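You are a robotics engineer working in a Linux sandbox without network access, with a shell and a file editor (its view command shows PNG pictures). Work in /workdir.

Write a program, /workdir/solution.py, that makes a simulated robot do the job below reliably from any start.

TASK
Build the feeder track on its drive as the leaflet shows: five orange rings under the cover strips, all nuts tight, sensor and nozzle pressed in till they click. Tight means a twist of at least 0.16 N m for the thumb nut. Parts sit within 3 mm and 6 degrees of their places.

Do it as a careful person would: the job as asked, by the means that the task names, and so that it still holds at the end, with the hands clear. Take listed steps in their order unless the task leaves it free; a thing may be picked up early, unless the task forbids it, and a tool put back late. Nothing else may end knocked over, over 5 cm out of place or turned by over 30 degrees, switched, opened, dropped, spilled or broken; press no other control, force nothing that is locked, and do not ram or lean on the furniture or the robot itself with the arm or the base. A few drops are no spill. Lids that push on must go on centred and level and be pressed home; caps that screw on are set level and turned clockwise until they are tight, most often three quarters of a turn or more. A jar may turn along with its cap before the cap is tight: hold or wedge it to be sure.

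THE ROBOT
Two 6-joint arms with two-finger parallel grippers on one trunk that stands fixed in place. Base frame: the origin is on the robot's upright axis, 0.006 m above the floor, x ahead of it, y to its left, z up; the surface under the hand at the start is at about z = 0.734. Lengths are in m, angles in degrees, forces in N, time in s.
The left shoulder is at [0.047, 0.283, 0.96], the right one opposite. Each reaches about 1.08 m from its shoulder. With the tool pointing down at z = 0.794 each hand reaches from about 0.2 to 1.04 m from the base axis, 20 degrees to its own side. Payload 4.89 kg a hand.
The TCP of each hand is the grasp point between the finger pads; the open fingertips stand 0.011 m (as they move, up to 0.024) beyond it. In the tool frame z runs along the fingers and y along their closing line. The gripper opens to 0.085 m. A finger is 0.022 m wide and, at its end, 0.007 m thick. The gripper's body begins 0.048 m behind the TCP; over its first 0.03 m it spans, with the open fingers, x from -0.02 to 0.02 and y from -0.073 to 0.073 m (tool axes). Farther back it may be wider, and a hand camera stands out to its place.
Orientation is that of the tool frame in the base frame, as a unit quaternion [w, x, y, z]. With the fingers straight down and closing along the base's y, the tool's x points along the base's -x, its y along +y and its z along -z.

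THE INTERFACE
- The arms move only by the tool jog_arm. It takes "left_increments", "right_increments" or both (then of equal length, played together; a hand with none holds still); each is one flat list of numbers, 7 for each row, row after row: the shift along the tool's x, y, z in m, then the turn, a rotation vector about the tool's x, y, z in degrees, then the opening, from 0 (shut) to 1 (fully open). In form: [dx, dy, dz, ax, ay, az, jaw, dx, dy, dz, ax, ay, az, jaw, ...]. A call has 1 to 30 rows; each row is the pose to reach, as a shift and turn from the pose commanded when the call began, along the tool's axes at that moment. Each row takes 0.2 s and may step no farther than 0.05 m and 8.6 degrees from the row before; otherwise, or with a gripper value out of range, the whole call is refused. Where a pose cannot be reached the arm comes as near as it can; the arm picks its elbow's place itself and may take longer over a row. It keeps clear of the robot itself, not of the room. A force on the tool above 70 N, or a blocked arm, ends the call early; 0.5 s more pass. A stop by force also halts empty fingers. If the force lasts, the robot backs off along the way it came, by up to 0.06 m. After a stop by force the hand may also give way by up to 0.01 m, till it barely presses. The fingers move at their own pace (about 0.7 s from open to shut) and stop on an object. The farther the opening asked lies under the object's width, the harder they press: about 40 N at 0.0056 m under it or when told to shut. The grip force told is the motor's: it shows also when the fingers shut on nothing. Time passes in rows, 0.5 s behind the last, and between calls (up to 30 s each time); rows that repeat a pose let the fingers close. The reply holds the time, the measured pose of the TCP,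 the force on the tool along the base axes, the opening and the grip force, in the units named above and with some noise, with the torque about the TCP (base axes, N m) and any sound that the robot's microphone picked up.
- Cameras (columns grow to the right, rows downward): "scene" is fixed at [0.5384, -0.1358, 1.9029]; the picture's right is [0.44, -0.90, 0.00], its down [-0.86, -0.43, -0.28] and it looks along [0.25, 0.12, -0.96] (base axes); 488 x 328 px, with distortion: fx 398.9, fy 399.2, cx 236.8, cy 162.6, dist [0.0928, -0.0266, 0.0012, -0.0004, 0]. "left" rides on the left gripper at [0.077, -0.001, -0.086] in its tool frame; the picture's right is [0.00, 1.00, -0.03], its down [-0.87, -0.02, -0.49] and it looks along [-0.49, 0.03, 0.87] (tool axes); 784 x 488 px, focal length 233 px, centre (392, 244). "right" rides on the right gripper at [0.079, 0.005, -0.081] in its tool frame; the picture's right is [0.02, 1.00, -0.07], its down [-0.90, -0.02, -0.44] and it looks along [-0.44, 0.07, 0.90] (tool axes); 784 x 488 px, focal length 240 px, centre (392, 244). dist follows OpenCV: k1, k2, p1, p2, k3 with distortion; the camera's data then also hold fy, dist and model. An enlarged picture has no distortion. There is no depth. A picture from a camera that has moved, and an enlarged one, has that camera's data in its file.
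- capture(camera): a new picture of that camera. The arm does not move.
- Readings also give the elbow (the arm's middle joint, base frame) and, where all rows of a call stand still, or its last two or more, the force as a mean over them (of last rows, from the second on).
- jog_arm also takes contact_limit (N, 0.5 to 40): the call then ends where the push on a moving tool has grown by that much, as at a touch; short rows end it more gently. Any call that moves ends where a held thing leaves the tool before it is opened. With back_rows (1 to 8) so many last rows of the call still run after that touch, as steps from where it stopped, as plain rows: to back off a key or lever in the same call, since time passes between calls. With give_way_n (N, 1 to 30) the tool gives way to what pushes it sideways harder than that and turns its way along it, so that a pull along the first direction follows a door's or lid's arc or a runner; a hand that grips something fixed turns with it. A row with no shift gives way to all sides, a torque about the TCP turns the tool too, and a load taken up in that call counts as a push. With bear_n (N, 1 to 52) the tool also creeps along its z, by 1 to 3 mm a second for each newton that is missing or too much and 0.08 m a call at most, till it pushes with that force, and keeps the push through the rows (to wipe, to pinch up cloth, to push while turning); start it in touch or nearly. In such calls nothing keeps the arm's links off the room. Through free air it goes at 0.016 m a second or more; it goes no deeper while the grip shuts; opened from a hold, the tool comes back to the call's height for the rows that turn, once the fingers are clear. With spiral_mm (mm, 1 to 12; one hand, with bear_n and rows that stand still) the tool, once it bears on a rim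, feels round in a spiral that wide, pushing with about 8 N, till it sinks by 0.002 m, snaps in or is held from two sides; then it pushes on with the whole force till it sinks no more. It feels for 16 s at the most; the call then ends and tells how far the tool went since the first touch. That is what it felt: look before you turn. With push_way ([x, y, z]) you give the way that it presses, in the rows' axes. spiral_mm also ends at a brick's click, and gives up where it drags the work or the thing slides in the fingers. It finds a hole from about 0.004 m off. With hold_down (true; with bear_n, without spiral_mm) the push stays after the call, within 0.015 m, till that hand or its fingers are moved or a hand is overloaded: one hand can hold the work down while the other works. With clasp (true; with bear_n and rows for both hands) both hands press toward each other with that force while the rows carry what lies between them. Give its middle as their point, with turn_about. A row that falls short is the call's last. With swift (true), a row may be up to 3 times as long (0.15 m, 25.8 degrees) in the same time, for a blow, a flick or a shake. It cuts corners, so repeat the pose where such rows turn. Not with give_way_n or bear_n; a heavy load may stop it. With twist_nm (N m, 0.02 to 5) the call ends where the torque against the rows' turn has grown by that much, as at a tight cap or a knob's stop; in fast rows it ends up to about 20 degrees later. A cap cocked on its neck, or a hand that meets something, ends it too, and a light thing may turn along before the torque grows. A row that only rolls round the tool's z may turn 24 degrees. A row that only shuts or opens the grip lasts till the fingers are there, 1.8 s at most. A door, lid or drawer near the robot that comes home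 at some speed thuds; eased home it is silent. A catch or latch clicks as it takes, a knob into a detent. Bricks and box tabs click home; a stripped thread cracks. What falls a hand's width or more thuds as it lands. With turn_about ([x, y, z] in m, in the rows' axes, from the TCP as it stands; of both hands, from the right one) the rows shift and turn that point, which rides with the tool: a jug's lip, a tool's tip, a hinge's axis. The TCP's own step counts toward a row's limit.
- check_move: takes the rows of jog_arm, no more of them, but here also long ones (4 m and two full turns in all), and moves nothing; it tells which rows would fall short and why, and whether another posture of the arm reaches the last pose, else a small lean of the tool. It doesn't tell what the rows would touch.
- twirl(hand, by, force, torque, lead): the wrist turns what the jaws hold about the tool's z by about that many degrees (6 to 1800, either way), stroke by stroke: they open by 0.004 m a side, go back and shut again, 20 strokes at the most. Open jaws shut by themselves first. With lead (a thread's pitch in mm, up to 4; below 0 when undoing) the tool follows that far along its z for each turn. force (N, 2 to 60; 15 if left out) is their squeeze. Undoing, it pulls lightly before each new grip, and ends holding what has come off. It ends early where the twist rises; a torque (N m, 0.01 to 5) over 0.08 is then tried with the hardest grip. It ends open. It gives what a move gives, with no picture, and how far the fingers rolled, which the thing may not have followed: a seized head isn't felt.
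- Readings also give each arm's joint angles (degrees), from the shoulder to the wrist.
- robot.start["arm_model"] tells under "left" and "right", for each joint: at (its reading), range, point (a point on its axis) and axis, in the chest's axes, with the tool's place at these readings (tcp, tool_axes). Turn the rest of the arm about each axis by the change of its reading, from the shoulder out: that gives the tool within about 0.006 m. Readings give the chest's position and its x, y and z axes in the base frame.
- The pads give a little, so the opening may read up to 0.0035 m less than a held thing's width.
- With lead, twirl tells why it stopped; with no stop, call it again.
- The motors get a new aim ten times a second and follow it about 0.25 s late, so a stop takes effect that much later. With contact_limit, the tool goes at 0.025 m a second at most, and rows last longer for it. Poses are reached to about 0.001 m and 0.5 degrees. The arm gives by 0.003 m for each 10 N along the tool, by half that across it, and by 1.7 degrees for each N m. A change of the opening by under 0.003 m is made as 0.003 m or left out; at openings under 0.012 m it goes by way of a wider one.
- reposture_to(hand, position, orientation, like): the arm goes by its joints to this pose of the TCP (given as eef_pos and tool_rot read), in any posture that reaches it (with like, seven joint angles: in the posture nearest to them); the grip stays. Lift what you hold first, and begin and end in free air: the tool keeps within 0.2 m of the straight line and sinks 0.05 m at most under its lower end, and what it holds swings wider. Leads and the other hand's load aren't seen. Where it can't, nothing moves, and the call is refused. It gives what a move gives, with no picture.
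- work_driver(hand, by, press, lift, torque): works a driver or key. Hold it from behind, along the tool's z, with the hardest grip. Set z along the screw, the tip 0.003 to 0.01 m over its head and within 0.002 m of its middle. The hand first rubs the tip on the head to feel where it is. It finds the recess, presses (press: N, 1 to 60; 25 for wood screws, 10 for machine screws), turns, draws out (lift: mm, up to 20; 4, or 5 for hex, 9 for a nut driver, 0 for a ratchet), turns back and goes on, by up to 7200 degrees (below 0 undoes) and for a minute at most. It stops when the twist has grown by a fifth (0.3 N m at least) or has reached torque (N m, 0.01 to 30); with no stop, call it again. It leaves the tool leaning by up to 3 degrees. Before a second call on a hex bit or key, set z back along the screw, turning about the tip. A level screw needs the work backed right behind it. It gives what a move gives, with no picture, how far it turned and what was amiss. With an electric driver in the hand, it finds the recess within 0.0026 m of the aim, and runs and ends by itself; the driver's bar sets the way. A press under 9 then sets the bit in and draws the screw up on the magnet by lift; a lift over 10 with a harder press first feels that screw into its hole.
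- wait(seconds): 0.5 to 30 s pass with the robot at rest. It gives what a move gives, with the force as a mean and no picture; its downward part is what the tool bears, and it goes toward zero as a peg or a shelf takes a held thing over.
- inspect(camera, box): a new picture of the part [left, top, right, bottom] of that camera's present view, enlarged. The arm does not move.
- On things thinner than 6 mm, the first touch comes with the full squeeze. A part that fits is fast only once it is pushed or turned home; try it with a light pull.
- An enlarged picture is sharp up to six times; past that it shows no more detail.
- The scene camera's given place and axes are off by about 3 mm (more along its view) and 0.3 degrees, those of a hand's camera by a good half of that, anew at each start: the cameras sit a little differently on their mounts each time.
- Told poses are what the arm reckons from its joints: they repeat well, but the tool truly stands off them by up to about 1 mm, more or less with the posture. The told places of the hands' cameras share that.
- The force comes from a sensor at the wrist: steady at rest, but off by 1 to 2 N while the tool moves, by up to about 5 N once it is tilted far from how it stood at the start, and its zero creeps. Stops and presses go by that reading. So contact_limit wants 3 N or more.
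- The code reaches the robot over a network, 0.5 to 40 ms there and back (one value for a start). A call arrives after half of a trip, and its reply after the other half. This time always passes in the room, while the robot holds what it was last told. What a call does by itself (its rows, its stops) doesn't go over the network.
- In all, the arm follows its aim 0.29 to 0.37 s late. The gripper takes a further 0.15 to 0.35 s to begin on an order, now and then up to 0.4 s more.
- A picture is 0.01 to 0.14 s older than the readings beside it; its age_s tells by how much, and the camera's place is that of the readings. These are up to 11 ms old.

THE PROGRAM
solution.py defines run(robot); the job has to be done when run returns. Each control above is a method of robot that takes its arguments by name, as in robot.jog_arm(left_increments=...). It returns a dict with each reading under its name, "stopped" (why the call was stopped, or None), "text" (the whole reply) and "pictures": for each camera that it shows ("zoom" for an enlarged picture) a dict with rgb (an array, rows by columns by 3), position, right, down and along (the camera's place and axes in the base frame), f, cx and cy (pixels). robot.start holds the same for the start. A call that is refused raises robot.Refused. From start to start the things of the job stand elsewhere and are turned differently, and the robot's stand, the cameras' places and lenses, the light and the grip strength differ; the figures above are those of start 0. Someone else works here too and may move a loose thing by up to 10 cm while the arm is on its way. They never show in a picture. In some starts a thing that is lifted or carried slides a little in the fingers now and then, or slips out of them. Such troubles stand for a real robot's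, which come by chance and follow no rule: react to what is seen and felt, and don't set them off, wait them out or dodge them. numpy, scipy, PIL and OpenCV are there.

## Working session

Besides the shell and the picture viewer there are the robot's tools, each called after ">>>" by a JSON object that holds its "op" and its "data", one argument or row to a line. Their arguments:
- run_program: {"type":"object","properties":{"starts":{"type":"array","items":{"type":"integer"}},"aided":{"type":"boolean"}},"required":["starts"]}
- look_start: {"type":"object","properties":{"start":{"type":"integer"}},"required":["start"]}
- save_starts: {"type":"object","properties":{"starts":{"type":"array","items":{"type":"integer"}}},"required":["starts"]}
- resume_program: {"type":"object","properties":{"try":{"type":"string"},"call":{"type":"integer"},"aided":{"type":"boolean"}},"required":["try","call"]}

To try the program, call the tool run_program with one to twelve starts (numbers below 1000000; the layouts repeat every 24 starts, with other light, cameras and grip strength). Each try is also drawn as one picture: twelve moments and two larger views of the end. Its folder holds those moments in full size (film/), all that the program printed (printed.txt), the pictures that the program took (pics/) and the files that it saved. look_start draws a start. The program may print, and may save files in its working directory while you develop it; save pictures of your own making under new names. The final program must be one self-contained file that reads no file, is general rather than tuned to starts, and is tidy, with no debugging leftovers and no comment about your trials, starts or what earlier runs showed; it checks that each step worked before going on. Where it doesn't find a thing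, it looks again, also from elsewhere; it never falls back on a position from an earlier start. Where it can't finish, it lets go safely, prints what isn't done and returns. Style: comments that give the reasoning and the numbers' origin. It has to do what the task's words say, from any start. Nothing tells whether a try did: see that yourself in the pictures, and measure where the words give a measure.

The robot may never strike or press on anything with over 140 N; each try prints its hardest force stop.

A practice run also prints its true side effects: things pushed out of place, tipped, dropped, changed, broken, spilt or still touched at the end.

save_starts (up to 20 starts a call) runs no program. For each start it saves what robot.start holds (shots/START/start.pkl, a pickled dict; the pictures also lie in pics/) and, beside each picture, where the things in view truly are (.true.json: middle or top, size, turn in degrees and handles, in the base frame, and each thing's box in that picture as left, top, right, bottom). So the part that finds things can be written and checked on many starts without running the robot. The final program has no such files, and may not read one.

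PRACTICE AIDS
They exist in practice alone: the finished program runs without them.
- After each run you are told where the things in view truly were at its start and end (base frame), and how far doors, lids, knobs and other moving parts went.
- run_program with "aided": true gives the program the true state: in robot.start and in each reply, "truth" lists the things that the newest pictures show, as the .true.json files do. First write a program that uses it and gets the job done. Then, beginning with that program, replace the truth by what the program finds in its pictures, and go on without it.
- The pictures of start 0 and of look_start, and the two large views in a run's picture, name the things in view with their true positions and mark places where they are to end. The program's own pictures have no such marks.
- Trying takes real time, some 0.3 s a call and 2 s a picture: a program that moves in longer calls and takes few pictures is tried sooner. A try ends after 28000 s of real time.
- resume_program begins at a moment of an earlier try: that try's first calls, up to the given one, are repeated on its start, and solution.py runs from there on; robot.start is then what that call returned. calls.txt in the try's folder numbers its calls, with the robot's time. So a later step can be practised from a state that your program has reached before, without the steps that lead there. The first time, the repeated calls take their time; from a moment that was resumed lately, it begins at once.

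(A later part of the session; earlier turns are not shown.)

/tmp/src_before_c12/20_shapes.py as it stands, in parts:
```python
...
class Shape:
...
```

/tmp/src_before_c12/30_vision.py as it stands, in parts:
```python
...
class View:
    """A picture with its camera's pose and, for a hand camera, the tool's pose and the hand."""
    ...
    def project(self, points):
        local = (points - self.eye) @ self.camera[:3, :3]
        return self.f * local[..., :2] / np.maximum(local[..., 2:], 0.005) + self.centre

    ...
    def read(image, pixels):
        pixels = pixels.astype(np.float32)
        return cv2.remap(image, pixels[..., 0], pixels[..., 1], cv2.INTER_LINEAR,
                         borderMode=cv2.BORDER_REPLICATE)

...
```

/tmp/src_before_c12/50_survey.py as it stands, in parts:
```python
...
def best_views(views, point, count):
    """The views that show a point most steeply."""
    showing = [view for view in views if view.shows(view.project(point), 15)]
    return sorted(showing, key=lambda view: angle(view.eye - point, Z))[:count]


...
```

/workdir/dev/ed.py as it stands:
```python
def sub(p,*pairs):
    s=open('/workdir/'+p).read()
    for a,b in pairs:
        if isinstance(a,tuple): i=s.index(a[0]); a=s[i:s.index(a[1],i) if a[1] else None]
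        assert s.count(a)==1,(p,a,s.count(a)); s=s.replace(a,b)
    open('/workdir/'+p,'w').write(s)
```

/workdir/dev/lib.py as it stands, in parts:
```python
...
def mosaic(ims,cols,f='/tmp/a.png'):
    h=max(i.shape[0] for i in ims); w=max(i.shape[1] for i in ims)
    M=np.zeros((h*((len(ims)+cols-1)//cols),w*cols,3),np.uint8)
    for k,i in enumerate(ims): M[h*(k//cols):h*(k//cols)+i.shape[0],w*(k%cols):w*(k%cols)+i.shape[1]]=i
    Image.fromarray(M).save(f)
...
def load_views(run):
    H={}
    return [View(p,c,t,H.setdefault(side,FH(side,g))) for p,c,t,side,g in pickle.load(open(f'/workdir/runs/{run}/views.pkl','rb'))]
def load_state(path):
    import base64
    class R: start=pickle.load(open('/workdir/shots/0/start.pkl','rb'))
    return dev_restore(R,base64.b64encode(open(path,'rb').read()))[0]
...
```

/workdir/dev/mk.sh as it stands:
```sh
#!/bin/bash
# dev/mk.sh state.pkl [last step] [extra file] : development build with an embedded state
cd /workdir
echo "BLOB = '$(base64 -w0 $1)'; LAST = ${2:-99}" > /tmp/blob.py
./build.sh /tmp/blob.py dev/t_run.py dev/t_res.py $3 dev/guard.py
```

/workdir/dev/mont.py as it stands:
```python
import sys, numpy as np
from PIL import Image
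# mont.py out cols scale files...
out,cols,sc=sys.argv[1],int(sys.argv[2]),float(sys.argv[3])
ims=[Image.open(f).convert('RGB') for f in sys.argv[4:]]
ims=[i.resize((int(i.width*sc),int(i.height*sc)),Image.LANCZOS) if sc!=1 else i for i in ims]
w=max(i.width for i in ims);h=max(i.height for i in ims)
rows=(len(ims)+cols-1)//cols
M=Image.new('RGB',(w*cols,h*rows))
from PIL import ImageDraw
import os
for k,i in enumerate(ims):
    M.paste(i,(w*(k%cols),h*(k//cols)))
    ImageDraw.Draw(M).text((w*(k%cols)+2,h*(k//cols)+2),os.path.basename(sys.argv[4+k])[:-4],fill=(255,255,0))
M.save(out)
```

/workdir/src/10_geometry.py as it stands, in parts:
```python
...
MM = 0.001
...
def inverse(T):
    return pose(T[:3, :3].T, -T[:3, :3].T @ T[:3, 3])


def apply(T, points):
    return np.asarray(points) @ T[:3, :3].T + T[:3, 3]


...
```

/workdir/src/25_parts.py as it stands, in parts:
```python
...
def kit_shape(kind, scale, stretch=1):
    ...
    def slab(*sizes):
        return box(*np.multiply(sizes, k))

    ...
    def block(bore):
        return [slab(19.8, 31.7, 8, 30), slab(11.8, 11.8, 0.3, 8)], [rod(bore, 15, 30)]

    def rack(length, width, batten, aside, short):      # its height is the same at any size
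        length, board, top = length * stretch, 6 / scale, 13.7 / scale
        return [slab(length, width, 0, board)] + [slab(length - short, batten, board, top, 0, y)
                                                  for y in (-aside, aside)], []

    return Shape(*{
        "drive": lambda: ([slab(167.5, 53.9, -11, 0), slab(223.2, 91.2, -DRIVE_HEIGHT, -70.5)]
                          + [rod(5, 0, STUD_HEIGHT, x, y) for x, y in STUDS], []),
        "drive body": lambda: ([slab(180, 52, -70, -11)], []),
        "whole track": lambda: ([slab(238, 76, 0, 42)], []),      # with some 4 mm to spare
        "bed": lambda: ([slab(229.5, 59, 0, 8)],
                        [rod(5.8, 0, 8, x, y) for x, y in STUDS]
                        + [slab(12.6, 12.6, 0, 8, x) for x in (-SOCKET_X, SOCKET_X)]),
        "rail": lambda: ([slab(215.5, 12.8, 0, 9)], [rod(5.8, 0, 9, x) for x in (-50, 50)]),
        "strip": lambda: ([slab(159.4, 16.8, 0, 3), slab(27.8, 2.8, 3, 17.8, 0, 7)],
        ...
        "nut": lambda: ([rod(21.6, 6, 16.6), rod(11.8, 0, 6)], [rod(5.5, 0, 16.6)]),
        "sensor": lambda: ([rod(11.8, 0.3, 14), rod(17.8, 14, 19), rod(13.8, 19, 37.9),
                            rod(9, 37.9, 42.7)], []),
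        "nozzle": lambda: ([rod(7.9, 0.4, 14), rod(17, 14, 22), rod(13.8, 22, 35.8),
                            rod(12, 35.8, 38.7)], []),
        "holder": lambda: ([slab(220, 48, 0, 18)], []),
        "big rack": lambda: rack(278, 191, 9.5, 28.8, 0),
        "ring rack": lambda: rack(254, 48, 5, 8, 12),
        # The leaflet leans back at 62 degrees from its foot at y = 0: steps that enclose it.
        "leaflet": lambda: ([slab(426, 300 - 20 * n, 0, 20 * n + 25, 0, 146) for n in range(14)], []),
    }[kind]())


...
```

>>> {"op": "run_program", "data": {
  "starts": [124,128,131,134,136,137,143,135]
}}

```text
start 124: the program ran to its end; ended at 1874 s after 912 calls; force stops 0; side effects: none; picture: runs/046_start124/film.png
truly, at the start (base frame, m): track bed middle [1.008, 0.333, 0.754], turned 93.0 degrees; guide rail middle [0.946, 0.292, 0.755], turned 99.0 degrees; cover strip middle [0.68, 0.098, 0.746], turned 81.0 degrees; guide rail middle [0.9, 0.298, 0.755], turned 102.0 degrees; cover strip middle [0.743, 0.295, 0.754], turned 166.0 degrees; stop block middle [0.655, -0.369, 0.753], turned -103.0 degrees; air block middle [0.932, -0.107, 0.753], turned 124.0 degrees; trial ring middle [0.772, -0.278, 0.754], turned 92.0 degrees; trial ring middle [0.767, -0.333, 0.754], turned 92.0 degrees; trial ring middle [0.778, -0.38, 0.754], turned 85.0 degrees; trial ring middle [0.763, -0.425, 0.754], turned 91.0 degrees; trial ring middle [0.782, -0.476, 0.754], turned 82.0 degrees; queue sensor middle [0.606, -0.516, 0.745], turned -139.0 degrees; blast nozzle middle [0.597, -0.365, 0.745], turned 117.0 degrees; thumb nut middle [0.647, -0.232, 0.746], turned -98.0 degrees; thumb nut middle [0.73, 0.071, 0.746], turned -17.0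 degrees
truly, at the end (base frame, m): track bed middle [0.805, -0.056, 0.824], turned 88.0 degrees; guide rail middle [0.781, -0.055, 0.833], turned -92.0 degrees; cover strip middle [0.828, -0.057, 0.848], turned 88.0 degrees; guide rail middle [0.83, -0.057, 0.833], turned 88.0 degrees; cover strip middle [0.783, -0.055, 0.848], turned -92.0 degrees; stop block middle [0.801, -0.156, 0.836], turned 88.0 degrees; air block middle [0.809, 0.044, 0.836], turned 88.0 degrees; trial ring middle [0.803, -0.127, 0.832], turned -128.0 degrees; trial ring middle [0.804, -0.091, 0.832], turned 87.0 degrees; trial ring middle [0.805, -0.056, 0.832], turned 87.0 degrees; trial ring middle [0.807, -0.021, 0.832], turned 87.0 degrees; trial ring middle [0.807, 0.014, 0.832], turned 83.0 degrees; queue sensor middle [0.801, -0.156, 0.86], turned 97.0 degrees; blast nozzle middle [0.809, 0.044, 0.858], turned 118.0 degrees; thumb nut middle [0.832, -0.004, 0.85], turned 78.0 degrees; thumb nut middle [0.828, -0.111, 0.85], turned -35.0 degrees
ring 1: a part slipped out of the fingers
thumb nut 3: a part slipped out of the fingers
The feeder track is built.

start 128: the program ran to its end; ended at 1055 s after 541 calls; force stops 0; side effects: none; picture: runs/046_start128/film.png
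truly, at the start (base frame, m): track bed middle [0.829, 0.608, 0.752], turned 102.0 degrees; guide rail middle [0.757, 0.585, 0.752], turned 111.0 degrees; cover strip middle [0.714, 0.389, 0.736], turned 18.0 degrees; guide rail middle [0.699, 0.589, 0.752], turned 111.0 degrees; cover strip middle [0.532, 0.551, 0.743], turned -82.0 degrees; stop block middle [0.963, -0.168, 0.749], turned 35.0 degrees; air block middle [0.902, -0.033, 0.749], turned 76.0 degrees; trial ring middle [0.804, 0.062, 0.751], turned 105.0 degrees; trial ring middle [0.825, 0.009, 0.751], turned 132.0 degrees; trial ring middle [0.848, -0.029, 0.751], turned 117.0 degrees; trial ring middle [0.871, -0.072, 0.751], turned -69.0 degrees; trial ring middle [0.889, -0.12, 0.751], turned -75.0 degrees; queue sensor middle [0.921, 0.193, 0.742], turned 120.0 degrees; blast nozzle middle [0.907, 0.311, 0.742], turned -24.0 degrees; thumb nut middle [0.761, -0.109, 0.742], turned 154.0 degrees; thumb nut middle [0.63, 0.225, 0.742], turned -5.0 degrees
truly, at the end (base frame, m): track bed middle [0.789, 0.267, 0.814], turned 105.0 degrees; guide rail middle [0.811, 0.273, 0.822], turned -75.0 degrees; cover strip middle [0.714, 0.389, 0.736], turned 18.0 degrees; guide rail middle [0.767, 0.261, 0.822], turned -75.0 degrees; cover strip middle [0.532, 0.551, 0.743], turned -82.0 degrees; stop block middle [0.812, 0.179, 0.825], turned 105.0 degrees; air block middle [0.902, -0.033, 0.749], turned 76.0 degrees; trial ring middle [0.805, 0.204, 0.821], turned 118.0 degrees; trial ring middle [0.797, 0.235, 0.821], turned 143.0 degrees; trial ring middle [0.789, 0.266, 0.821], turned 135.0 degrees; trial ring middle [0.96, 0.361, 0.747], turned -96.0 degrees; trial ring middle [0.78, 0.299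, 0.821], turned -62.0 degrees; queue sensor middle [0.921, 0.193, 0.742], turned 120.0 degrees; blast nozzle middle [0.907, 0.311, 0.742], turned -25.0 degrees; thumb nut middle [0.761, -0.109, 0.742], turned 154.0 degrees; thumb nut middle [0.63, 0.225, 0.742], turned -5.0 degrees
ring 4: a part slipped out of the fingers
ring 4: no hand can get at the part
ring 5: no hand can get at the part
ring 5: no hand can get at the part
ring 5: no hand can get at the part
ring 5: no hand can get at the part
ring 5: no hand can get at the part
ring 5: no hand can get at the part
ring 5: no hand can get at the part
ring 5: no hand can get at the part
ring 5: no hand can get at the part
ring 5: no hand can get at the part
ring 5: no hand can get at the part
ring 5: no hand can get at the part
Given up, as too many tries have failed. Not done: ring 5, air block, cover strip 1, cover strip 2, thumb nut 1, thumb nut 2, thumb nut 3, thumb nut 4, nozzle, sensor

start 131: the program ran to its end; ended at 1905 s after 875 calls; force stops 0; side effects: none; picture: runs/046_start131/film.png
truly, at the start (base frame, m): track bed middle [1.01, 0.229, 0.759], turned 100.0 degrees; guide rail middle [0.939, 0.201, 0.759], turned 99.0 degrees; cover strip middle [0.675, 0.263, 0.75], turned 71.0 degrees; guide rail middle [0.903, 0.214, 0.759], turned 93.0 degrees; cover strip middle [0.82, 0.18, 0.764], turned 133.0 degrees; stop block middle [0.766, -0.011, 0.756], turned 41.0 degrees; air block middle [0.62, -0.377, 0.756], turned -47.0 degrees; trial ring middle [0.835, -0.253, 0.758], turned -114.0 degrees; trial ring middle [0.83, -0.311, 0.758], turned 83.0 degrees; trial ring middle [0.818, -0.366, 0.758], turned 100.0 degrees; trial ring middle [0.816, -0.412,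 0.758], turned -83.0 degrees; trial ring middle [0.811, -0.467, 0.758], turned 88.0 degrees; queue sensor middle [0.737, -0.257, 0.749], turned -123.0 degrees; blast nozzle middle [1.015, -0.399, 0.749], turned 90.0 degrees; thumb nut middle [0.632, -0.318, 0.749], turned 8.0 degrees; thumb nut middle [0.68, -0.474, 0.749], turned -41.0 degrees
truly, at the end (base frame, m): track bed middle [0.847, -0.05, 0.822], turned 87.0 degrees; guide rail middle [0.87, -0.051, 0.83], turned 87.0 degrees; cover strip middle [0.827, -0.048, 0.843], turned -92.0 degrees; guide rail middle [0.824, -0.049, 0.83], turned -93.0 degrees; cover strip middle [0.868, -0.05, 0.843], turned 87.0 degrees; stop block middle [0.843, -0.143, 0.832], turned -93.0 degrees; air block middle [0.852, 0.042, 0.832], turned 87.0 degrees; trial ring middle [0.844, -0.116, 0.829], turned -120.0 degrees; trial ring middle [0.846, -0.083, 0.829], turned 85.0 degrees; trial ring middle [0.847, -0.05, 0.829], turned 95.0 degrees; trial ring middle [0.849, -0.017, 0.829], turned -90.0 degrees; trial ring middle [0.851, 0.015, 0.829], turned 88.0 degrees; queue sensor middle [0.843, -0.143, 0.855], turned 117.0 degrees; blast nozzle middle [0.852, 0.042, 0.853], turned 118.0 degrees; thumb nut middle [0.872, -0.002, 0.846], turned -111.0 degrees; thumb nut middle [0.822, -0.098, 0.846], turned -38.0 degrees
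sensor: the part was not where it had been
The feeder track is built.

start 134: the program ran to its end; ended at 1730 s after 839 calls; force stops 0; side effects: none; picture: runs/046_start134/film.png
truly, at the start (base frame, m): track bed middle [0.924, 0.063, 0.765], turned 98.0 degrees; guide rail middle [0.835, 0.115, 0.765], turned 86.0 degrees; cover strip middle [0.93, -0.08, 0.754], turned -7.0 degrees; guide rail middle [0.778, 0.098, 0.765], turned -96.0 degrees; cover strip middle [0.687, -0.142, 0.759], turned -8.0 degrees; stop block middle [0.904, -0.543, 0.76], turned 110.0 degrees; air block middle [0.678, -0.355, 0.76], turned 59.0 degrees; trial ring middle [0.774, -0.373, 0.763], turned -124.0 degrees; trial ring middle [0.755, -0.42, 0.763], turned 49.0 degrees; trial ring middle [0.735, -0.464, 0.763], turned 70.0 degrees; trial ring middle [0.721, -0.51, 0.763], turned 48.0 degrees; trial ring middle [0.704, -0.559, 0.763], turned 53.0 degrees; queue sensor middle [0.675, -0.278, 0.754], turned -132.0 degrees; blast nozzle middle [0.816, -0.316, 0.761], turned 172.0 degrees; thumb nut middle [0.695, -0.688, 0.754], turned -179.0 degrees; thumb nut middle [0.652, -0.453, 0.754], turned -69.0 degrees
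truly, at the end (base frame, m): track bed middle [0.798, -0.208, 0.827], turned 80.0 degrees; guide rail middle [0.776, -0.203, 0.835], turned -100.0 degrees; cover strip middle [0.778, -0.203, 0.848], turned -100.0 degrees; guide rail middle [0.821, -0.212, 0.835], turned -100.0 degrees; cover strip middle [0.818, -0.211, 0.848], turned 80.0 degrees; stop block middle [0.782, -0.299, 0.838], turned 80.0 degrees; air block middle [0.815, -0.116, 0.838], turned -101.0 degrees; trial ring middle [0.786, -0.273, 0.834], turned -136.0 degrees; trial ring middle [0.792, -0.24, 0.834], turned 44.0 degrees; trial ring middle [0.798, -0.208, 0.834], turned 58.0 degrees; trial ring middle [0.803, -0.176, 0.834], turned 47.0 degrees; trial ring middle [0.81, -0.144, 0.834], turned 44.0 degrees; queue sensor middle [0.782, -0.299, 0.86], turned 179.0 degrees; blast nozzle middle [0.815, -0.116, 0.858], turned -161.0 degrees; thumb nut middle [0.785, -0.154, 0.851], turned -24.0 degrees; thumb nut middle [0.83, -0.163, 0.851], turned -154.0 degrees
The feeder track is built.

start 136: the program ran to its end; ended at 1736 s after 882 calls; force stops 0; side effects: none; picture: runs/046_start136/film.png
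truly, at the start (base frame, m): track bed middle [0.989, -0.156, 0.758], turned 56.0 degrees; guide rail middle [0.943, -0.129, 0.759], turned 55.0 degrees; cover strip middle [0.749, -0.141, 0.754], turned -1.0 degrees; guide rail middle [0.904, -0.109, 0.759], turned 58.0 degrees; cover strip middle [0.645, -0.373, 0.75], turned 65.0 degrees; stop block middle [0.874, -0.472, 0.756], turned -147.0 degrees; air block middle [0.788, -0.703, 0.756], turned -34.0 degrees; trial ring middle [0.591, -0.565, 0.759], turned 66.0 degrees; trial ring middle [0.574, -0.608, 0.759], turned 47.0 degrees; trial ring middle [0.548, -0.657, 0.759], turned 66.0 degrees; trial ring middle [0.535, -0.701, 0.759], turned 72.0 degrees; trial ring middle [0.508, -0.744, 0.759], turned -117.0 degrees; queue sensor middle [0.805, -0.507, 0.749], turned -131.0 degrees; blast nozzle middle [0.578, -0.812, 0.749], turned 61.0 degrees; thumb nut middle [0.497, -0.647, 0.75], turned -50.0 degrees; thumb nut middle [0.687, -0.844, 0.75], turned -119.0 degrees
truly, at the end (base frame, m): track bed middle [0.756, -0.398, 0.819], turned -122.0 degrees; guide rail middle [0.737, -0.386, 0.827], turned -122.0 degrees; cover strip middle [0.738, -0.387, 0.84], turned -122.0 degrees; guide rail middle [0.774, -0.409, 0.827], turned 58.0 degrees; cover strip middle [0.773, -0.408, 0.84], turned 58.0 degrees; stop block middle [0.709, -0.473, 0.83], turned -122.0 degrees; air block middle [0.802, -0.322, 0.83], turned 58.0 degrees; trial ring middle [0.722, -0.452, 0.826], turned 31.0 degrees; trial ring middle [0.738, -0.426, 0.826], turned -104.0 degrees; trial ring middle [0.754, -0.399, 0.826], turned -86.0 degrees; trial ring middle [0.772, -0.372, 0.826], turned -71.0 degrees; trial ring middle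 [0.788, -0.345, 0.826], turned 96.0 degrees; queue sensor middle [0.709, -0.473, 0.851], turned -3.0 degrees; blast nozzle middle [0.803, -0.322, 0.849], turned -2.0 degrees; thumb nut middle [0.712, -0.426, 0.842], turned 82.0 degrees; thumb nut middle [0.762, -0.346, 0.842], turned 16.0 degrees
thumb nut 3: the part was not where it had been
The feeder track is built.

start 137: the program ran to its end; ended at 1828 s after 909 calls; force stops 0; side effects: none; picture: runs/046_start137/film.png
truly, at the start (base frame, m): track bed middle [1.013, 0.055, 0.766], turned 120.0 degrees; guide rail middle [0.925, 0.049, 0.767], turned 106.0 degrees; cover strip middle [0.806, -0.095, 0.765], turned -54.0 degrees; guide rail middle [0.87, 0.04, 0.767], turned -66.0 degrees; cover strip middle [0.752, 0.075, 0.764], turned 56.0 degrees; stop block middle [1.029, -0.201, 0.764], turned 1.0 degrees; air block middle [0.961, -0.469, 0.764], turned 155.0 degrees; trial ring middle [0.735, -0.435, 0.766], turned 71.0 degrees; trial ring middle [0.733, -0.485, 0.766], turned -71.0 degrees; trial ring middle [0.723, -0.535, 0.766], turned -104.0 degrees; trial ring middle [0.706, -0.589, 0.766], turned 84.0 degrees; trial ring middle [0.7, -0.639, 0.766], turned -112.0 degrees; queue sensor middle [0.597, -0.637, 0.757], turned 151.0 degrees; blast nozzle middle [0.933, -0.699, 0.757], turned 72.0 degrees; thumb nut middle [0.664, -0.27, 0.758], turned -128.0 degrees; thumb nut middle [0.705, -0.361, 0.758], turned 87.0 degrees
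truly, at the end (base frame, m): track bed middle [0.842, -0.275, 0.83], turned -103.0 degrees; guide rail middle [0.865, -0.28, 0.838], turned -103.0 degrees; cover strip middle [0.863, -0.279, 0.851], turned 77.0 degrees; guide rail middle [0.821, -0.27, 0.838], turned -103.0 degrees; cover strip middle [0.823, -0.27, 0.851], turned -104.0 degrees; stop block middle [0.821, -0.365, 0.841], turned -103.0 degrees; air block middle [0.864, -0.185, 0.841], turned -104.0 degrees; trial ring middle [0.828, -0.339, 0.837], turned 57.0 degrees; trial ring middle [0.835, -0.306, 0.837], turned -83.0 degrees; trial ring middle [0.843, -0.275, 0.837], turned -116.0 degrees; trial ring middle [0.85, -0.244, 0.837], turned 76.0 degrees; trial ring middle [0.858, -0.213, 0.837], turned 112.0 degrees; queue sensor middle [0.821, -0.365, 0.863], turned 16.0 degrees; blast nozzle middle [0.864, -0.185, 0.861], turned 17.0 degrees; thumb nut middle [0.876, -0.233, 0.854], turned 116.0 degrees; thumb nut middle [0.853, -0.328, 0.854], turned -26.0 degrees
cover strip 1: something is in the hand's way
The feeder track is built.

start 143: the program ran to its end; ended at 1930 s after 944 calls; force stops 0; side effects: none; picture: runs/046_start143/film.png
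truly, at the start (base frame, m): track bed middle [1.031, 0.167, 0.756], turned 72.0 degrees; guide rail middle [0.962, 0.192, 0.757], turned 71.0 degrees; cover strip middle [0.822, 0.164, 0.756], turned 73.0 degrees; guide rail middle [0.895, 0.213, 0.757], turned 76.0 degrees; cover strip middle [0.734, 0.195, 0.748], turned -88.0 degrees; stop block middle [0.721, -0.209, 0.754], turned -119.0 degrees; air block middle [0.542, -0.403, 0.754], turned -72.0 degrees; trial ring middle [0.729, -0.273, 0.757], turned 41.0 degrees; trial ring middle [0.724, -0.325, 0.757], turned 80.0 degrees; trial ring middle [0.718, -0.377, 0.757], turned 158.0 degrees; trial ring middle [0.703, -0.425, 0.757], turned 85.0 degrees; trial ring middle [0.698, -0.48, 0.757], turned -23.0 degrees; queue sensor middle [0.89, -0.234, 0.747], turned 167.0 degrees; blast nozzle middle [0.935, -0.377, 0.746], turned -117.0 degrees; thumb nut middle [0.658, -0.115, 0.747], turned -4.0 degrees; thumb nut middle [0.867, -0.596, 0.747], turned 67.0 degrees
truly, at the end (base frame, m): track bed middle [0.818, -0.091, 0.82], turned 77.0 degrees; guide rail middle [0.795, -0.086, 0.829], turned -102.0 degrees; cover strip middle [0.838, -0.096, 0.842], turned 78.0 degrees; guide rail middle [0.841, -0.097, 0.829], turned -102.0 degrees; cover strip middle [0.798, -0.087, 0.842], turned -102.0 degrees; stop block middle [0.798, -0.183, 0.831], turned -103.0 degrees; air block middle [0.838, 0.001, 0.831], turned 77.0 degrees; trial ring middle [0.804, -0.157, 0.828], turned 29.0 degrees; trial ring middle [0.812, -0.125, 0.828], turned 71.0 degrees; trial ring middle [0.818, -0.092, 0.828], turned 151.0 degrees; trial ring middle [0.825, -0.06, 0.828], turned 77.0 degrees; trial ring middle [0.833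, -0.028, 0.828], turned -32.0 degrees; queue sensor middle [0.798, -0.183, 0.854], turned 67.0 degrees; blast nozzle middle [0.838, 0.001, 0.852], turned 71.0 degrees; thumb nut middle [0.83, -0.146, 0.845], turned -32.0 degrees; thumb nut middle [0.785, -0.136, 0.845], turned -109.0 degrees
rail 2: a part slipped out of the fingers
cover strip 1: a part slipped out of the fingers
thumb nut 1: a part slipped out of the fingers
The feeder track is built.

start 135: the program ran to its end; ended at 1851 s after 922 calls; force stops 0; side effects: none; picture: runs/046_start135/film.png
truly, at the start (base frame, m): track bed middle [0.92, 0.349, 0.754], turned 101.0 degrees; guide rail middle [0.847, 0.311, 0.755], turned 93.0 degrees; cover strip middle [0.604, 0.285, 0.745], turned 75.0 degrees; guide rail middle [0.785, 0.304, 0.755], turned 103.0 degrees; cover strip middle [0.641, 0.061, 0.745], turned -104.0 degrees; stop block middle [0.715, 0.021, 0.752], turned -111.0 degrees; air block middle [0.673, -0.243, 0.752], turned 98.0 degrees; trial ring middle [0.833, -0.234, 0.753], turned -94.0 degrees; trial ring middle [0.83, -0.282, 0.753], turned -94.0 degrees; trial ring middle [0.827, -0.331, 0.753], turned -94.0 degrees; trial ring middle [0.824, -0.379, 0.753], turned -88.0 degrees; trial ring middle [0.813, -0.424, 0.753], turned -126.0 degrees; queue sensor middle [0.956, -0.093, 0.744], turned -117.0 degrees; blast nozzle middle [1.004, -0.388, 0.744], turned 91.0 degrees; thumb nut middle [0.949, 0.017, 0.745], turned -165.0 degrees; thumb nut middle [0.698, -0.027, 0.745], turned 85.0 degrees
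truly, at the end (base frame, m): track bed middle [0.825, 0.016, 0.824], turned -85.0 degrees; guide rail middle [0.85, 0.018, 0.833], turned -85.0 degrees; cover strip middle [0.847, 0.018, 0.847], turned 95.0 degrees; guide rail middle [0.799, 0.014, 0.833], turned -85.0 degrees; cover strip middle [0.802, 0.014, 0.847], turned -86.0 degrees; stop block middle [0.833, -0.084, 0.836], turned -86.0 degrees; air block middle [0.817, 0.117, 0.836], turned -85.0 degrees; trial ring middle [0.829, -0.054, 0.832], turned -86.0 degrees; trial ring middle [0.826, -0.019, 0.832], turned -87.0 degrees; trial ring middle [0.825, 0.016, 0.832], turned -101.0 degrees; trial ring middle [0.821, 0.051, 0.832], turned -86.0 degrees; trial ring middle [0.818, 0.087, 0.832], turned -83.0 degrees; queue sensor middle [0.833, -0.084, 0.86], turned 64.0 degrees; blast nozzle middle [0.817, 0.117, 0.858], turned 74.0 degrees; thumb nut middle [0.853, -0.036, 0.85], turned 45.0 degrees; thumb nut middle [0.804, -0.039, 0.85], turned -166.0 degrees
ring 5: a part slipped out of the fingers
cover strip 1: the part has been moved
cover strip 2: the part was not where it had been
thumb nut 2: a part slipped out of the fingers
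The feeder track is built.
```

```bash
cd /workdir && awk '/DROP/{p=1} p' runs/046_start128/log.txt | grep -v "check\|  down" | cut -c1-140 | sed 's/ [0-9]*s\]//' | head -14; f=$(ls runs/046_start128/d*exam_ring.jpg | tail -1); echo $f; cp $f /tmp/a.jpg; ls runs/046_start128/state_* | tr '\n' ' ' | sed 's/runs.046_start128.//g'; grep -c "leant on\|blocked" runs/046*/replies.txt | grep -v ":0"
```

```text
[285 DROP stopped in row 6 (left hand): the held thing left the tool; the commanded pose is now the measured one [0.8203 0.3077 0.8514
[285 TROUBLE a part slipped out of the fingers
[294 found ring [1.01]
[294 look_for ring 1.0078 [0.9594 0.3616 0.7445] from [0.8203 0.3077 0.8514] 
[294 === step 7 ring 4
[299 examine ring [0.4636, 0.4636, 0.8578] [ 0.2 -0.5  2.1] tilt 131.9 
[307 TROUBLE no hand can get at the part
[308 === step 7 ring 4
[309 ARRIVAL [0.0035, 0.3438]
[313 examine ring [0.9234] [ 0.3  0.  -0.3] tilt 0.1 
[313 plan right False 27.6024 0.0 0.0
[315 hover 0.8462 
[319 gripped 0.0006 0.0317 0.0311 [-0.5  0.1  2.1] [ 0.63  0.05 -0.05][-0.   -0.16 -0.33]
[321 load 0.7744 0.7744 [ 0.24 -0.01  0.19] [-0. -0.  0.] 
runs/046_start128/d0530_exam_ring.jpg
state_0064.pkl state_0086.pkl state_0090.pkl state_0111.pkl state_0115.pkl state_0137.pkl state_0145.pkl state_0169.pkl state_0178.pkl state_0200.pkl state_0208.pkl state_0230.pkl state_0238.pkl state_0262.pkl state_0270.pkl state_0294.pkl state_0308.pkl state_0325.pkl state_0352.pkl state_0360.pkl state_0374.pkl state_0389.pkl state_0404.pkl state_0419.pkl state_0434.pkl state_0449.pkl state_0464.pkl state_0479.pkl state_0494.pkl state_0509.pkl state_0524.pkl 
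```

View /tmp/a.jpg

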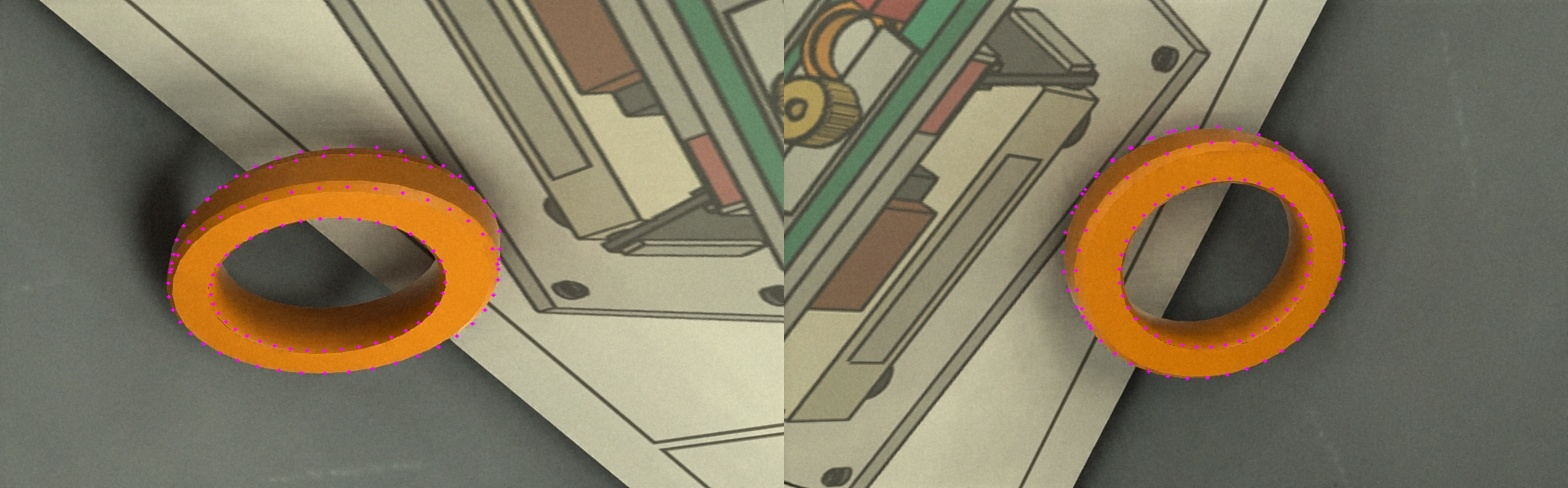

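```bash
cd /workdir && cat > /tmp/e.py <<'E'
exec(open('/workdir/dev/ed.py').read())
sub('src/25_parts.py',
('''    return Shape(*{
''','''    def leaflet():
        # It leans back at 62 degrees from its foot at y = 0. Steps enclose it, most closely at
        # the foot, where parts that roll come to rest.
        ys = (0, 2, 4, 7, 10, 14, 19, *range(26, 137, 10))
        return [slab(426, 292 - 2 * front, 0, min(2.5 * back, 2 * back + 13), 0, 146)
                for front, back in zip(ys, ys[1:])], []

    return Shape(*{
'''),
('''        # The leaflet leans back at 62 degrees from its foot at y = 0: steps that enclose it.
        "leaflet": lambda: ([slab(426, 300 - 20 * n, 0, 20 * n + 25, 0, 146) for n in range(14)], []),
''','''        "leaflet": leaflet,
'''))
E
python /tmp/e.py; grep -n "def dev_restore" -A16 dev/devhooks.py; grep -n "def dev_save" -A12 dev/devhooks.py; cat > /tmp/a.py <<'E'
exec(open('/workdir/dev/lib.py').read())
ims=[]
for run in ['046_start128','046_start124','046_start131','046_start134','046_start136','046_start137','046_start143','046_start135']:
    sc=load_state(sorted(glob.glob(f'/workdir/runs/{run}/state_*.pkl'))[0]); views=load_views(run); L=sc.leaflet
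    print(run,L.scale,np.round(apply(inverse(sc.drive.T),L.T[:3,3]),3))
    for x in (-0.15,0.15):
        c=apply(L.T,[x,0,0]); v=best_views(views,c,1)
        if not v: continue
        v=v[0]; g=np.stack(np.meshgrid(np.arange(-70,70,.4),np.arange(25,-25,-.4),[0]),-1)[:,:,0]*MM+[x,0,0]
        im=View.read(v.rgb,v.project(apply(L.T,g))); im[62,::3]=(255,0,255); ims.append(im)
mosaic(ims,4)
E
python /tmp/a.py; python dev/plans.py runs/046_start128/state_0374.pkl
```

```text
65:def dev_restore(robot, blob):
66-    import base64
67-    st = pickle.loads(base64.b64decode(blob)); job = Builder.__new__(Builder); job.robot = robot; job.hands = []; job.busy = set()
68-    for side, (told, mount, grey, lens, busy) in zip(("left", "right"), st["hands"]):
69-        h = Hand.__new__(Hand); h.robot, h.side, h.sounds = robot, side, []; h.note(robot.start); h.aim, h.jaw = h.pose, min(h.opening, FULL_OPENING)
70-        h.told_mount, h.mount, h.grey, h.load, h.lens = told, mount, grey, None, dict(lens, rgb=np.zeros((488, 784, 3))); job.hands.append(h)
71-        if busy: job.busy.add(h)
72-    job.table, job.table_edge, job.drive, job.leaflet = st["table"], st["edge"], Thing(*st["drive"]), Thing("leaflet", st.get("lscale", 1.08), st["leaflet"])
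73-    job.failures = []; job.phantoms = []; DEV["calls"] = st.get("calls", 0); ch = Chart([]); sh = ch.cells.shape[:2]
74-    if len(st.get("cluttered", ())) < sh[0] * sh[1] // 8: ch = Chart([], (0.35, -0.95), (1.30, 0.95)); sh = ch.cells.shape[:2]
75-    job.cluttered = ch, (np.unpackbits(st["cluttered"])[:sh[0] * sh[1]].reshape(sh) > 0 if "cluttered" in st else (apply(inverse(job.table_edge), ch.points(0))[..., 1] < 0.02) | (abs(ch.cells[..., 1]) > 0.5))
76-    for h in job.hands: h.dropped = None
77-    job.loose, job.built = [Thing(*a) for a in st["loose"]], [Thing(*a) for a in st["built"]]
78-    for t in job.built: t.step = min((s for s in STEPS if s.kind == t.kind), key=lambda s: np.linalg.norm(np.array(s.place) * MM - t.T[:3, 3]))
79-    for t, f in zip(job.loose, st.get("flags", [])): t.troubles, t.is_fresh, t.is_fast = f
80-    return job, len(job.built)
58:def dev_save(job):
59-    n = min([k for k, s in enumerate(STEPS) if s not in [t.step for t in job.built]] + [len(STEPS)])
60-    st = dict(n=n, calls=DEV["calls"], flags=[(t.troubles, t.is_fresh, t.is_fast) for t in job.loose], cluttered=np.packbits(job.cluttered[1]), table=job.table, edge=job.table_edge, drive=(job.drive.kind, job.drive.scale, job.drive.T), leaflet=job.leaflet.T, lscale=job.leaflet.scale,
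61-              loose=[(t.kind, t.scale, t.T, t.stretch) for t in job.loose], built=[(t.kind, t.scale, t.T) for t in job.built],
62-              hands=[(h.told_mount, h.mount, h.grey, {k: h.lens[k] for k in ("f", "cx", "cy")}, h in job.busy) for h in job.hands])
63-    pickle.dump(st, open(f"state_{DEV['calls']:04d}.pkl", "wb"))
64-    log("=== step", n, STEPS[n].name if n < len(STEPS) else "end")
65-def dev_restore(robot, blob):
66-    import base64
67-    st = pickle.loads(base64.b64decode(blob)); job = Builder.__new__(Builder); job.robot = robot; job.hands = []; job.busy = set()
68-    for side, (told, mount, grey, lens, busy) in zip(("left", "right"), st["hands"]):
69-        h = Hand.__new__(Hand); h.robot, h.side, h.sounds = robot, side, []; h.note(robot.start); h.aim, h.jaw = h.pose, min(h.opening, FULL_OPENING)
70-        h.told_mount, h.mount, h.grey, h.load, h.lens = told, mount, grey, None, dict(lens, rgb=np.zeros((488, 784, 3))); job.hands.append(h)
046_start128 1.071 [ 0.106  0.18  -0.077]
046_start124 0.981 [ 0.115  0.202 -0.084]
046_start131 0.952 [ 0.075  0.225 -0.077]
046_start134 0.971 [-0.09   0.24  -0.077]
046_start136 0.938 [-0.065  0.181 -0.075]
046_start137 1.024 [ 0.027  0.233 -0.076]
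046_start143 1.043 [-0.031  0.219 -0.078]
046_start135 1.014 [ 0.114  0.199 -0.085]
runs/046_start128/state_0374.pkl: rin:l15/35>l70/40>Tl air:l9/9 str:l48/18>Tl str:l nut:l nut:l nut:l nut:l9/9 noz:l39/55 sen:l>l49/45 30s
```

View /tmp/a.png

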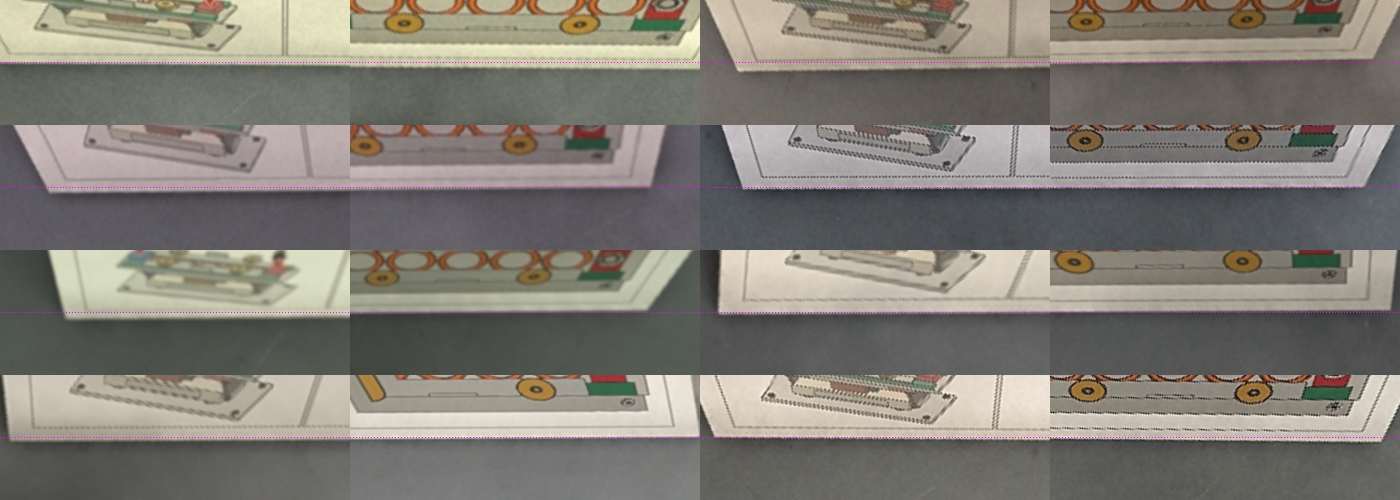

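```bash
cd /workdir && cat > /tmp/e.py <<'E'
exec(open('/workdir/dev/ed.py').read())
sub('src/25_parts.py',
('''        # It leans back at 62 degrees from its foot at y = 0. Steps enclose it, most closely at
        # the foot, where parts that roll come to rest.
''','''        # It leans back at 62 degrees from its foot at y = 0. Steps enclose it, with only 2 mm to
        # spare at the foot, where parts that roll come to rest.
'''),
('''2 * back + 13), 0, 146)''','''2 * back + 13), 0, 144)'''))
E
python /tmp/e.py; python dev/plans.py runs/046_start128/state_0374.pkl; dev/mk.sh runs/046_start128/state_0374.pkl 8
```

```text
runs/046_start128/state_0374.pkl: rin:l19/35>l70/40>Tl air:l9/9 str:l48/18>Tl str:l nut:l nut:l nut:l nut:l9/9 noz:l39/55 sen:l>l49/45 31s
2580 solution.py
```

>>> {"op": "resume_program", "data": {
  "try": "046_start128",
  "call": 374
}}

```text
start 128: the program ran to its end; ended at 1153 s after 224 calls; force stops 0; side effects: none; picture: runs/047_start128/film.png
truly, at the start (base frame, m): track bed middle [0.829, 0.608, 0.752], turned 102.0 degrees; guide rail middle [0.757, 0.585, 0.752], turned 111.0 degrees; cover strip middle [0.714, 0.389, 0.736], turned 18.0 degrees; guide rail middle [0.699, 0.589, 0.752], turned 111.0 degrees; cover strip middle [0.532, 0.551, 0.743], turned -82.0 degrees; stop block middle [0.963, -0.168, 0.749], turned 35.0 degrees; air block middle [0.902, -0.033, 0.749], turned 76.0 degrees; trial ring middle [0.804, 0.062, 0.751], turned 105.0 degrees; trial ring middle [0.825, 0.009, 0.751], turned 132.0 degrees; trial ring middle [0.848, -0.029, 0.751], turned 117.0 degrees; trial ring middle [0.871, -0.072, 0.751], turned -69.0 degrees; trial ring middle [0.889, -0.12, 0.751],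 turned -75.0 degrees; queue sensor middle [0.921, 0.193, 0.742], turned 120.0 degrees; blast nozzle middle [0.907, 0.311, 0.742], turned -24.0 degrees; thumb nut middle [0.761, -0.109, 0.742], turned 154.0 degrees; thumb nut middle [0.63, 0.225, 0.742], turned -5.0 degrees
truly, at the end (base frame, m): track bed middle [0.789, 0.267, 0.814], turned 105.0 degrees; guide rail middle [0.811, 0.273, 0.822], turned -75.0 degrees; cover strip middle [0.714, 0.389, 0.736], turned 18.0 degrees; guide rail middle [0.767, 0.261, 0.822], turned -75.0 degrees; cover strip middle [0.532, 0.551, 0.743], turned -82.0 degrees; stop block middle [0.812, 0.179, 0.825], turned 105.0 degrees; air block middle [0.902, -0.033, 0.749], turned 76.0 degrees; trial ring middle [0.805, 0.204, 0.821], turned 118.0 degrees; trial ring middle [0.797, 0.235, 0.821], turned 143.0 degrees; trial ring middle [0.789, 0.266, 0.821], turned 135.0 degrees; trial ring middle [0.602, 0.118, 0.749], turned 6.0 degrees; trial ring middle [0.78, 0.299, 0.821], turned -62.0 degrees; queue sensor middle [0.921, 0.193, 0.742], turned 120.0 degrees; blast nozzle middle [0.907, 0.311, 0.742], turned -25.0 degrees; thumb nut middle [0.761, -0.109, 0.742], turned 154.0 degrees; thumb nut middle [0.63, 0.225, 0.742], turned -5.0 degrees
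ring 5: the fingers did not get hold of the part
ring 5: the fingers did not get hold of the part
ring 5: the part was not where it had been
ring 5: the part was not where it had been
ring 5: the part was not where it had been
ring 5: the part was not where it had been
ring 5: the part was not where it had been
ring 5: the part was not where it had been
ring 5: the part was not where it had been
ring 5: the part was not where it had been
ring 5: the part was not where it had been
ring 5: no hand can get at the part
Given up, as too many tries have failed. Not done: ring 5, air block, cover strip 1, cover strip 2, thumb nut 1, thumb nut 2, thumb nut 3, thumb nut 4, nozzle, sensor
```

```bash
cd /workdir && grep -v "check\|  down\|===\|ARRIVAL" runs/047_start128/log.txt | cut -c1-130 | sed 's/ [0-9]*s\]//' | head -44; python dev/mont.py /tmp/a.png 2 0.45 $(ls runs/047_start128/d*exam_ring.jpg | sed -n '2,6p;$p')
```

```text
[380 examine ring [0.8656] [-0.1  0.   0.3] tilt 132.8 
[380 plan left False 195.1656 17.8089 35.0
[382 hover 0.7761 
[386 gripped 0.0004 0.0302 0.0311 [0.8 0.5 1.1] [-0.27 -0.09 -0.24][ 0.1  -0.04 -0.01]
[388 load SLID 0.7749 0.7576 [-4.08 -0.02  3.61] [ -0.3 -12.4  -0.2] 
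[390 put down 0.0004 [874.   418.   740.07][  0. 180.   0.]
[396 examine ring [0.9135] [-0.3 -0.2 -0. ] tilt 179.1 
[396 plan left False 158.4944 70.0 40.0
[398 hover 0.8222 
[401 gripped 0.0076 0.0371 0.0311 [-1.8 -1.4  1.8] [ 7.13  0.24 -2.59][-0.05 -0.26 -0.1 ]
[401 TROUBLE the fingers did not get hold of the part
[406 examine ring [0.916] [-0.2  0.2  0.2] tilt 178.9 
[406 plan left False 166.4529 70.0 40.0
[408 hover 0.8176 
[412 gripped 0.0071 0.0371 0.0311 [-1.7 -2.   1.9] [ 6.54 -0.75 -2.7 ][ 0.05 -0.39 -0.1 ]
[412 TROUBLE the fingers did not get hold of the part
[417 examine ring [0.9148] [-0.   0.1 -0.1] tilt 178.8 
[417 plan left False 174.411 60.0 50.0
[419 hover 0.8421 
[422 gripped 0.0004 0.031 0.0311 [-1.4 -0.4  0.3] [-0.01  0.2  -0.24][-0.22  0.18  0.12]
[424 load 0.8195 0.8195 [ 0.34 -0.12 -0.13] [ 0.1 -0.2  0.1] 
[426 put down 0.0006 [701.21 132.95 778.  ][69.58  9.16 13.08]
[432 examine ring [0.0, 0.0, 0.0] [ 2.9  1.9 -3.9] tilt 0.1 
[440 found ring [0.34]
[440 found ring [0.15]
[440 found ring [0.94]
[440 look_for ring 0.941 [0.7787 0.2958 0.8292] from [0.7025 0.1295 0.779 ] 
[440 TROUBLE the part was not where it had been
[445 examine ring [0, 0, 0] [ 1.6  3.  -8. ] tilt 0.1 
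[453 found ring [0.54]
[453 found ring [0.06]
[453 found ring [0.92]
[453 look_for ring 0.9248 [0.7973 0.2368 0.8295] from [0.7787 0.2958 0.8292] 
[453 TROUBLE the part was not where it had been
[458 examine ring [0, 0, 0] [ -0.3  -1.1 -10.3] tilt 178.7 
[466 found ring [0.39]
[466 found ring [0.12]
[466 found ring [0.92]
[466 look_for ring 0.9167 [0.7885 0.267  0.8305] from [0.7973 0.2368 0.8295] 
[466 TROUBLE the part was not where it had been
[471 examine ring [0, 0, 0] [-0.1 -0.3 -9.3] tilt 0.3 
[479 found ring [0.6]
[479 found ring [0.12]
[479 found ring [0.91]
```

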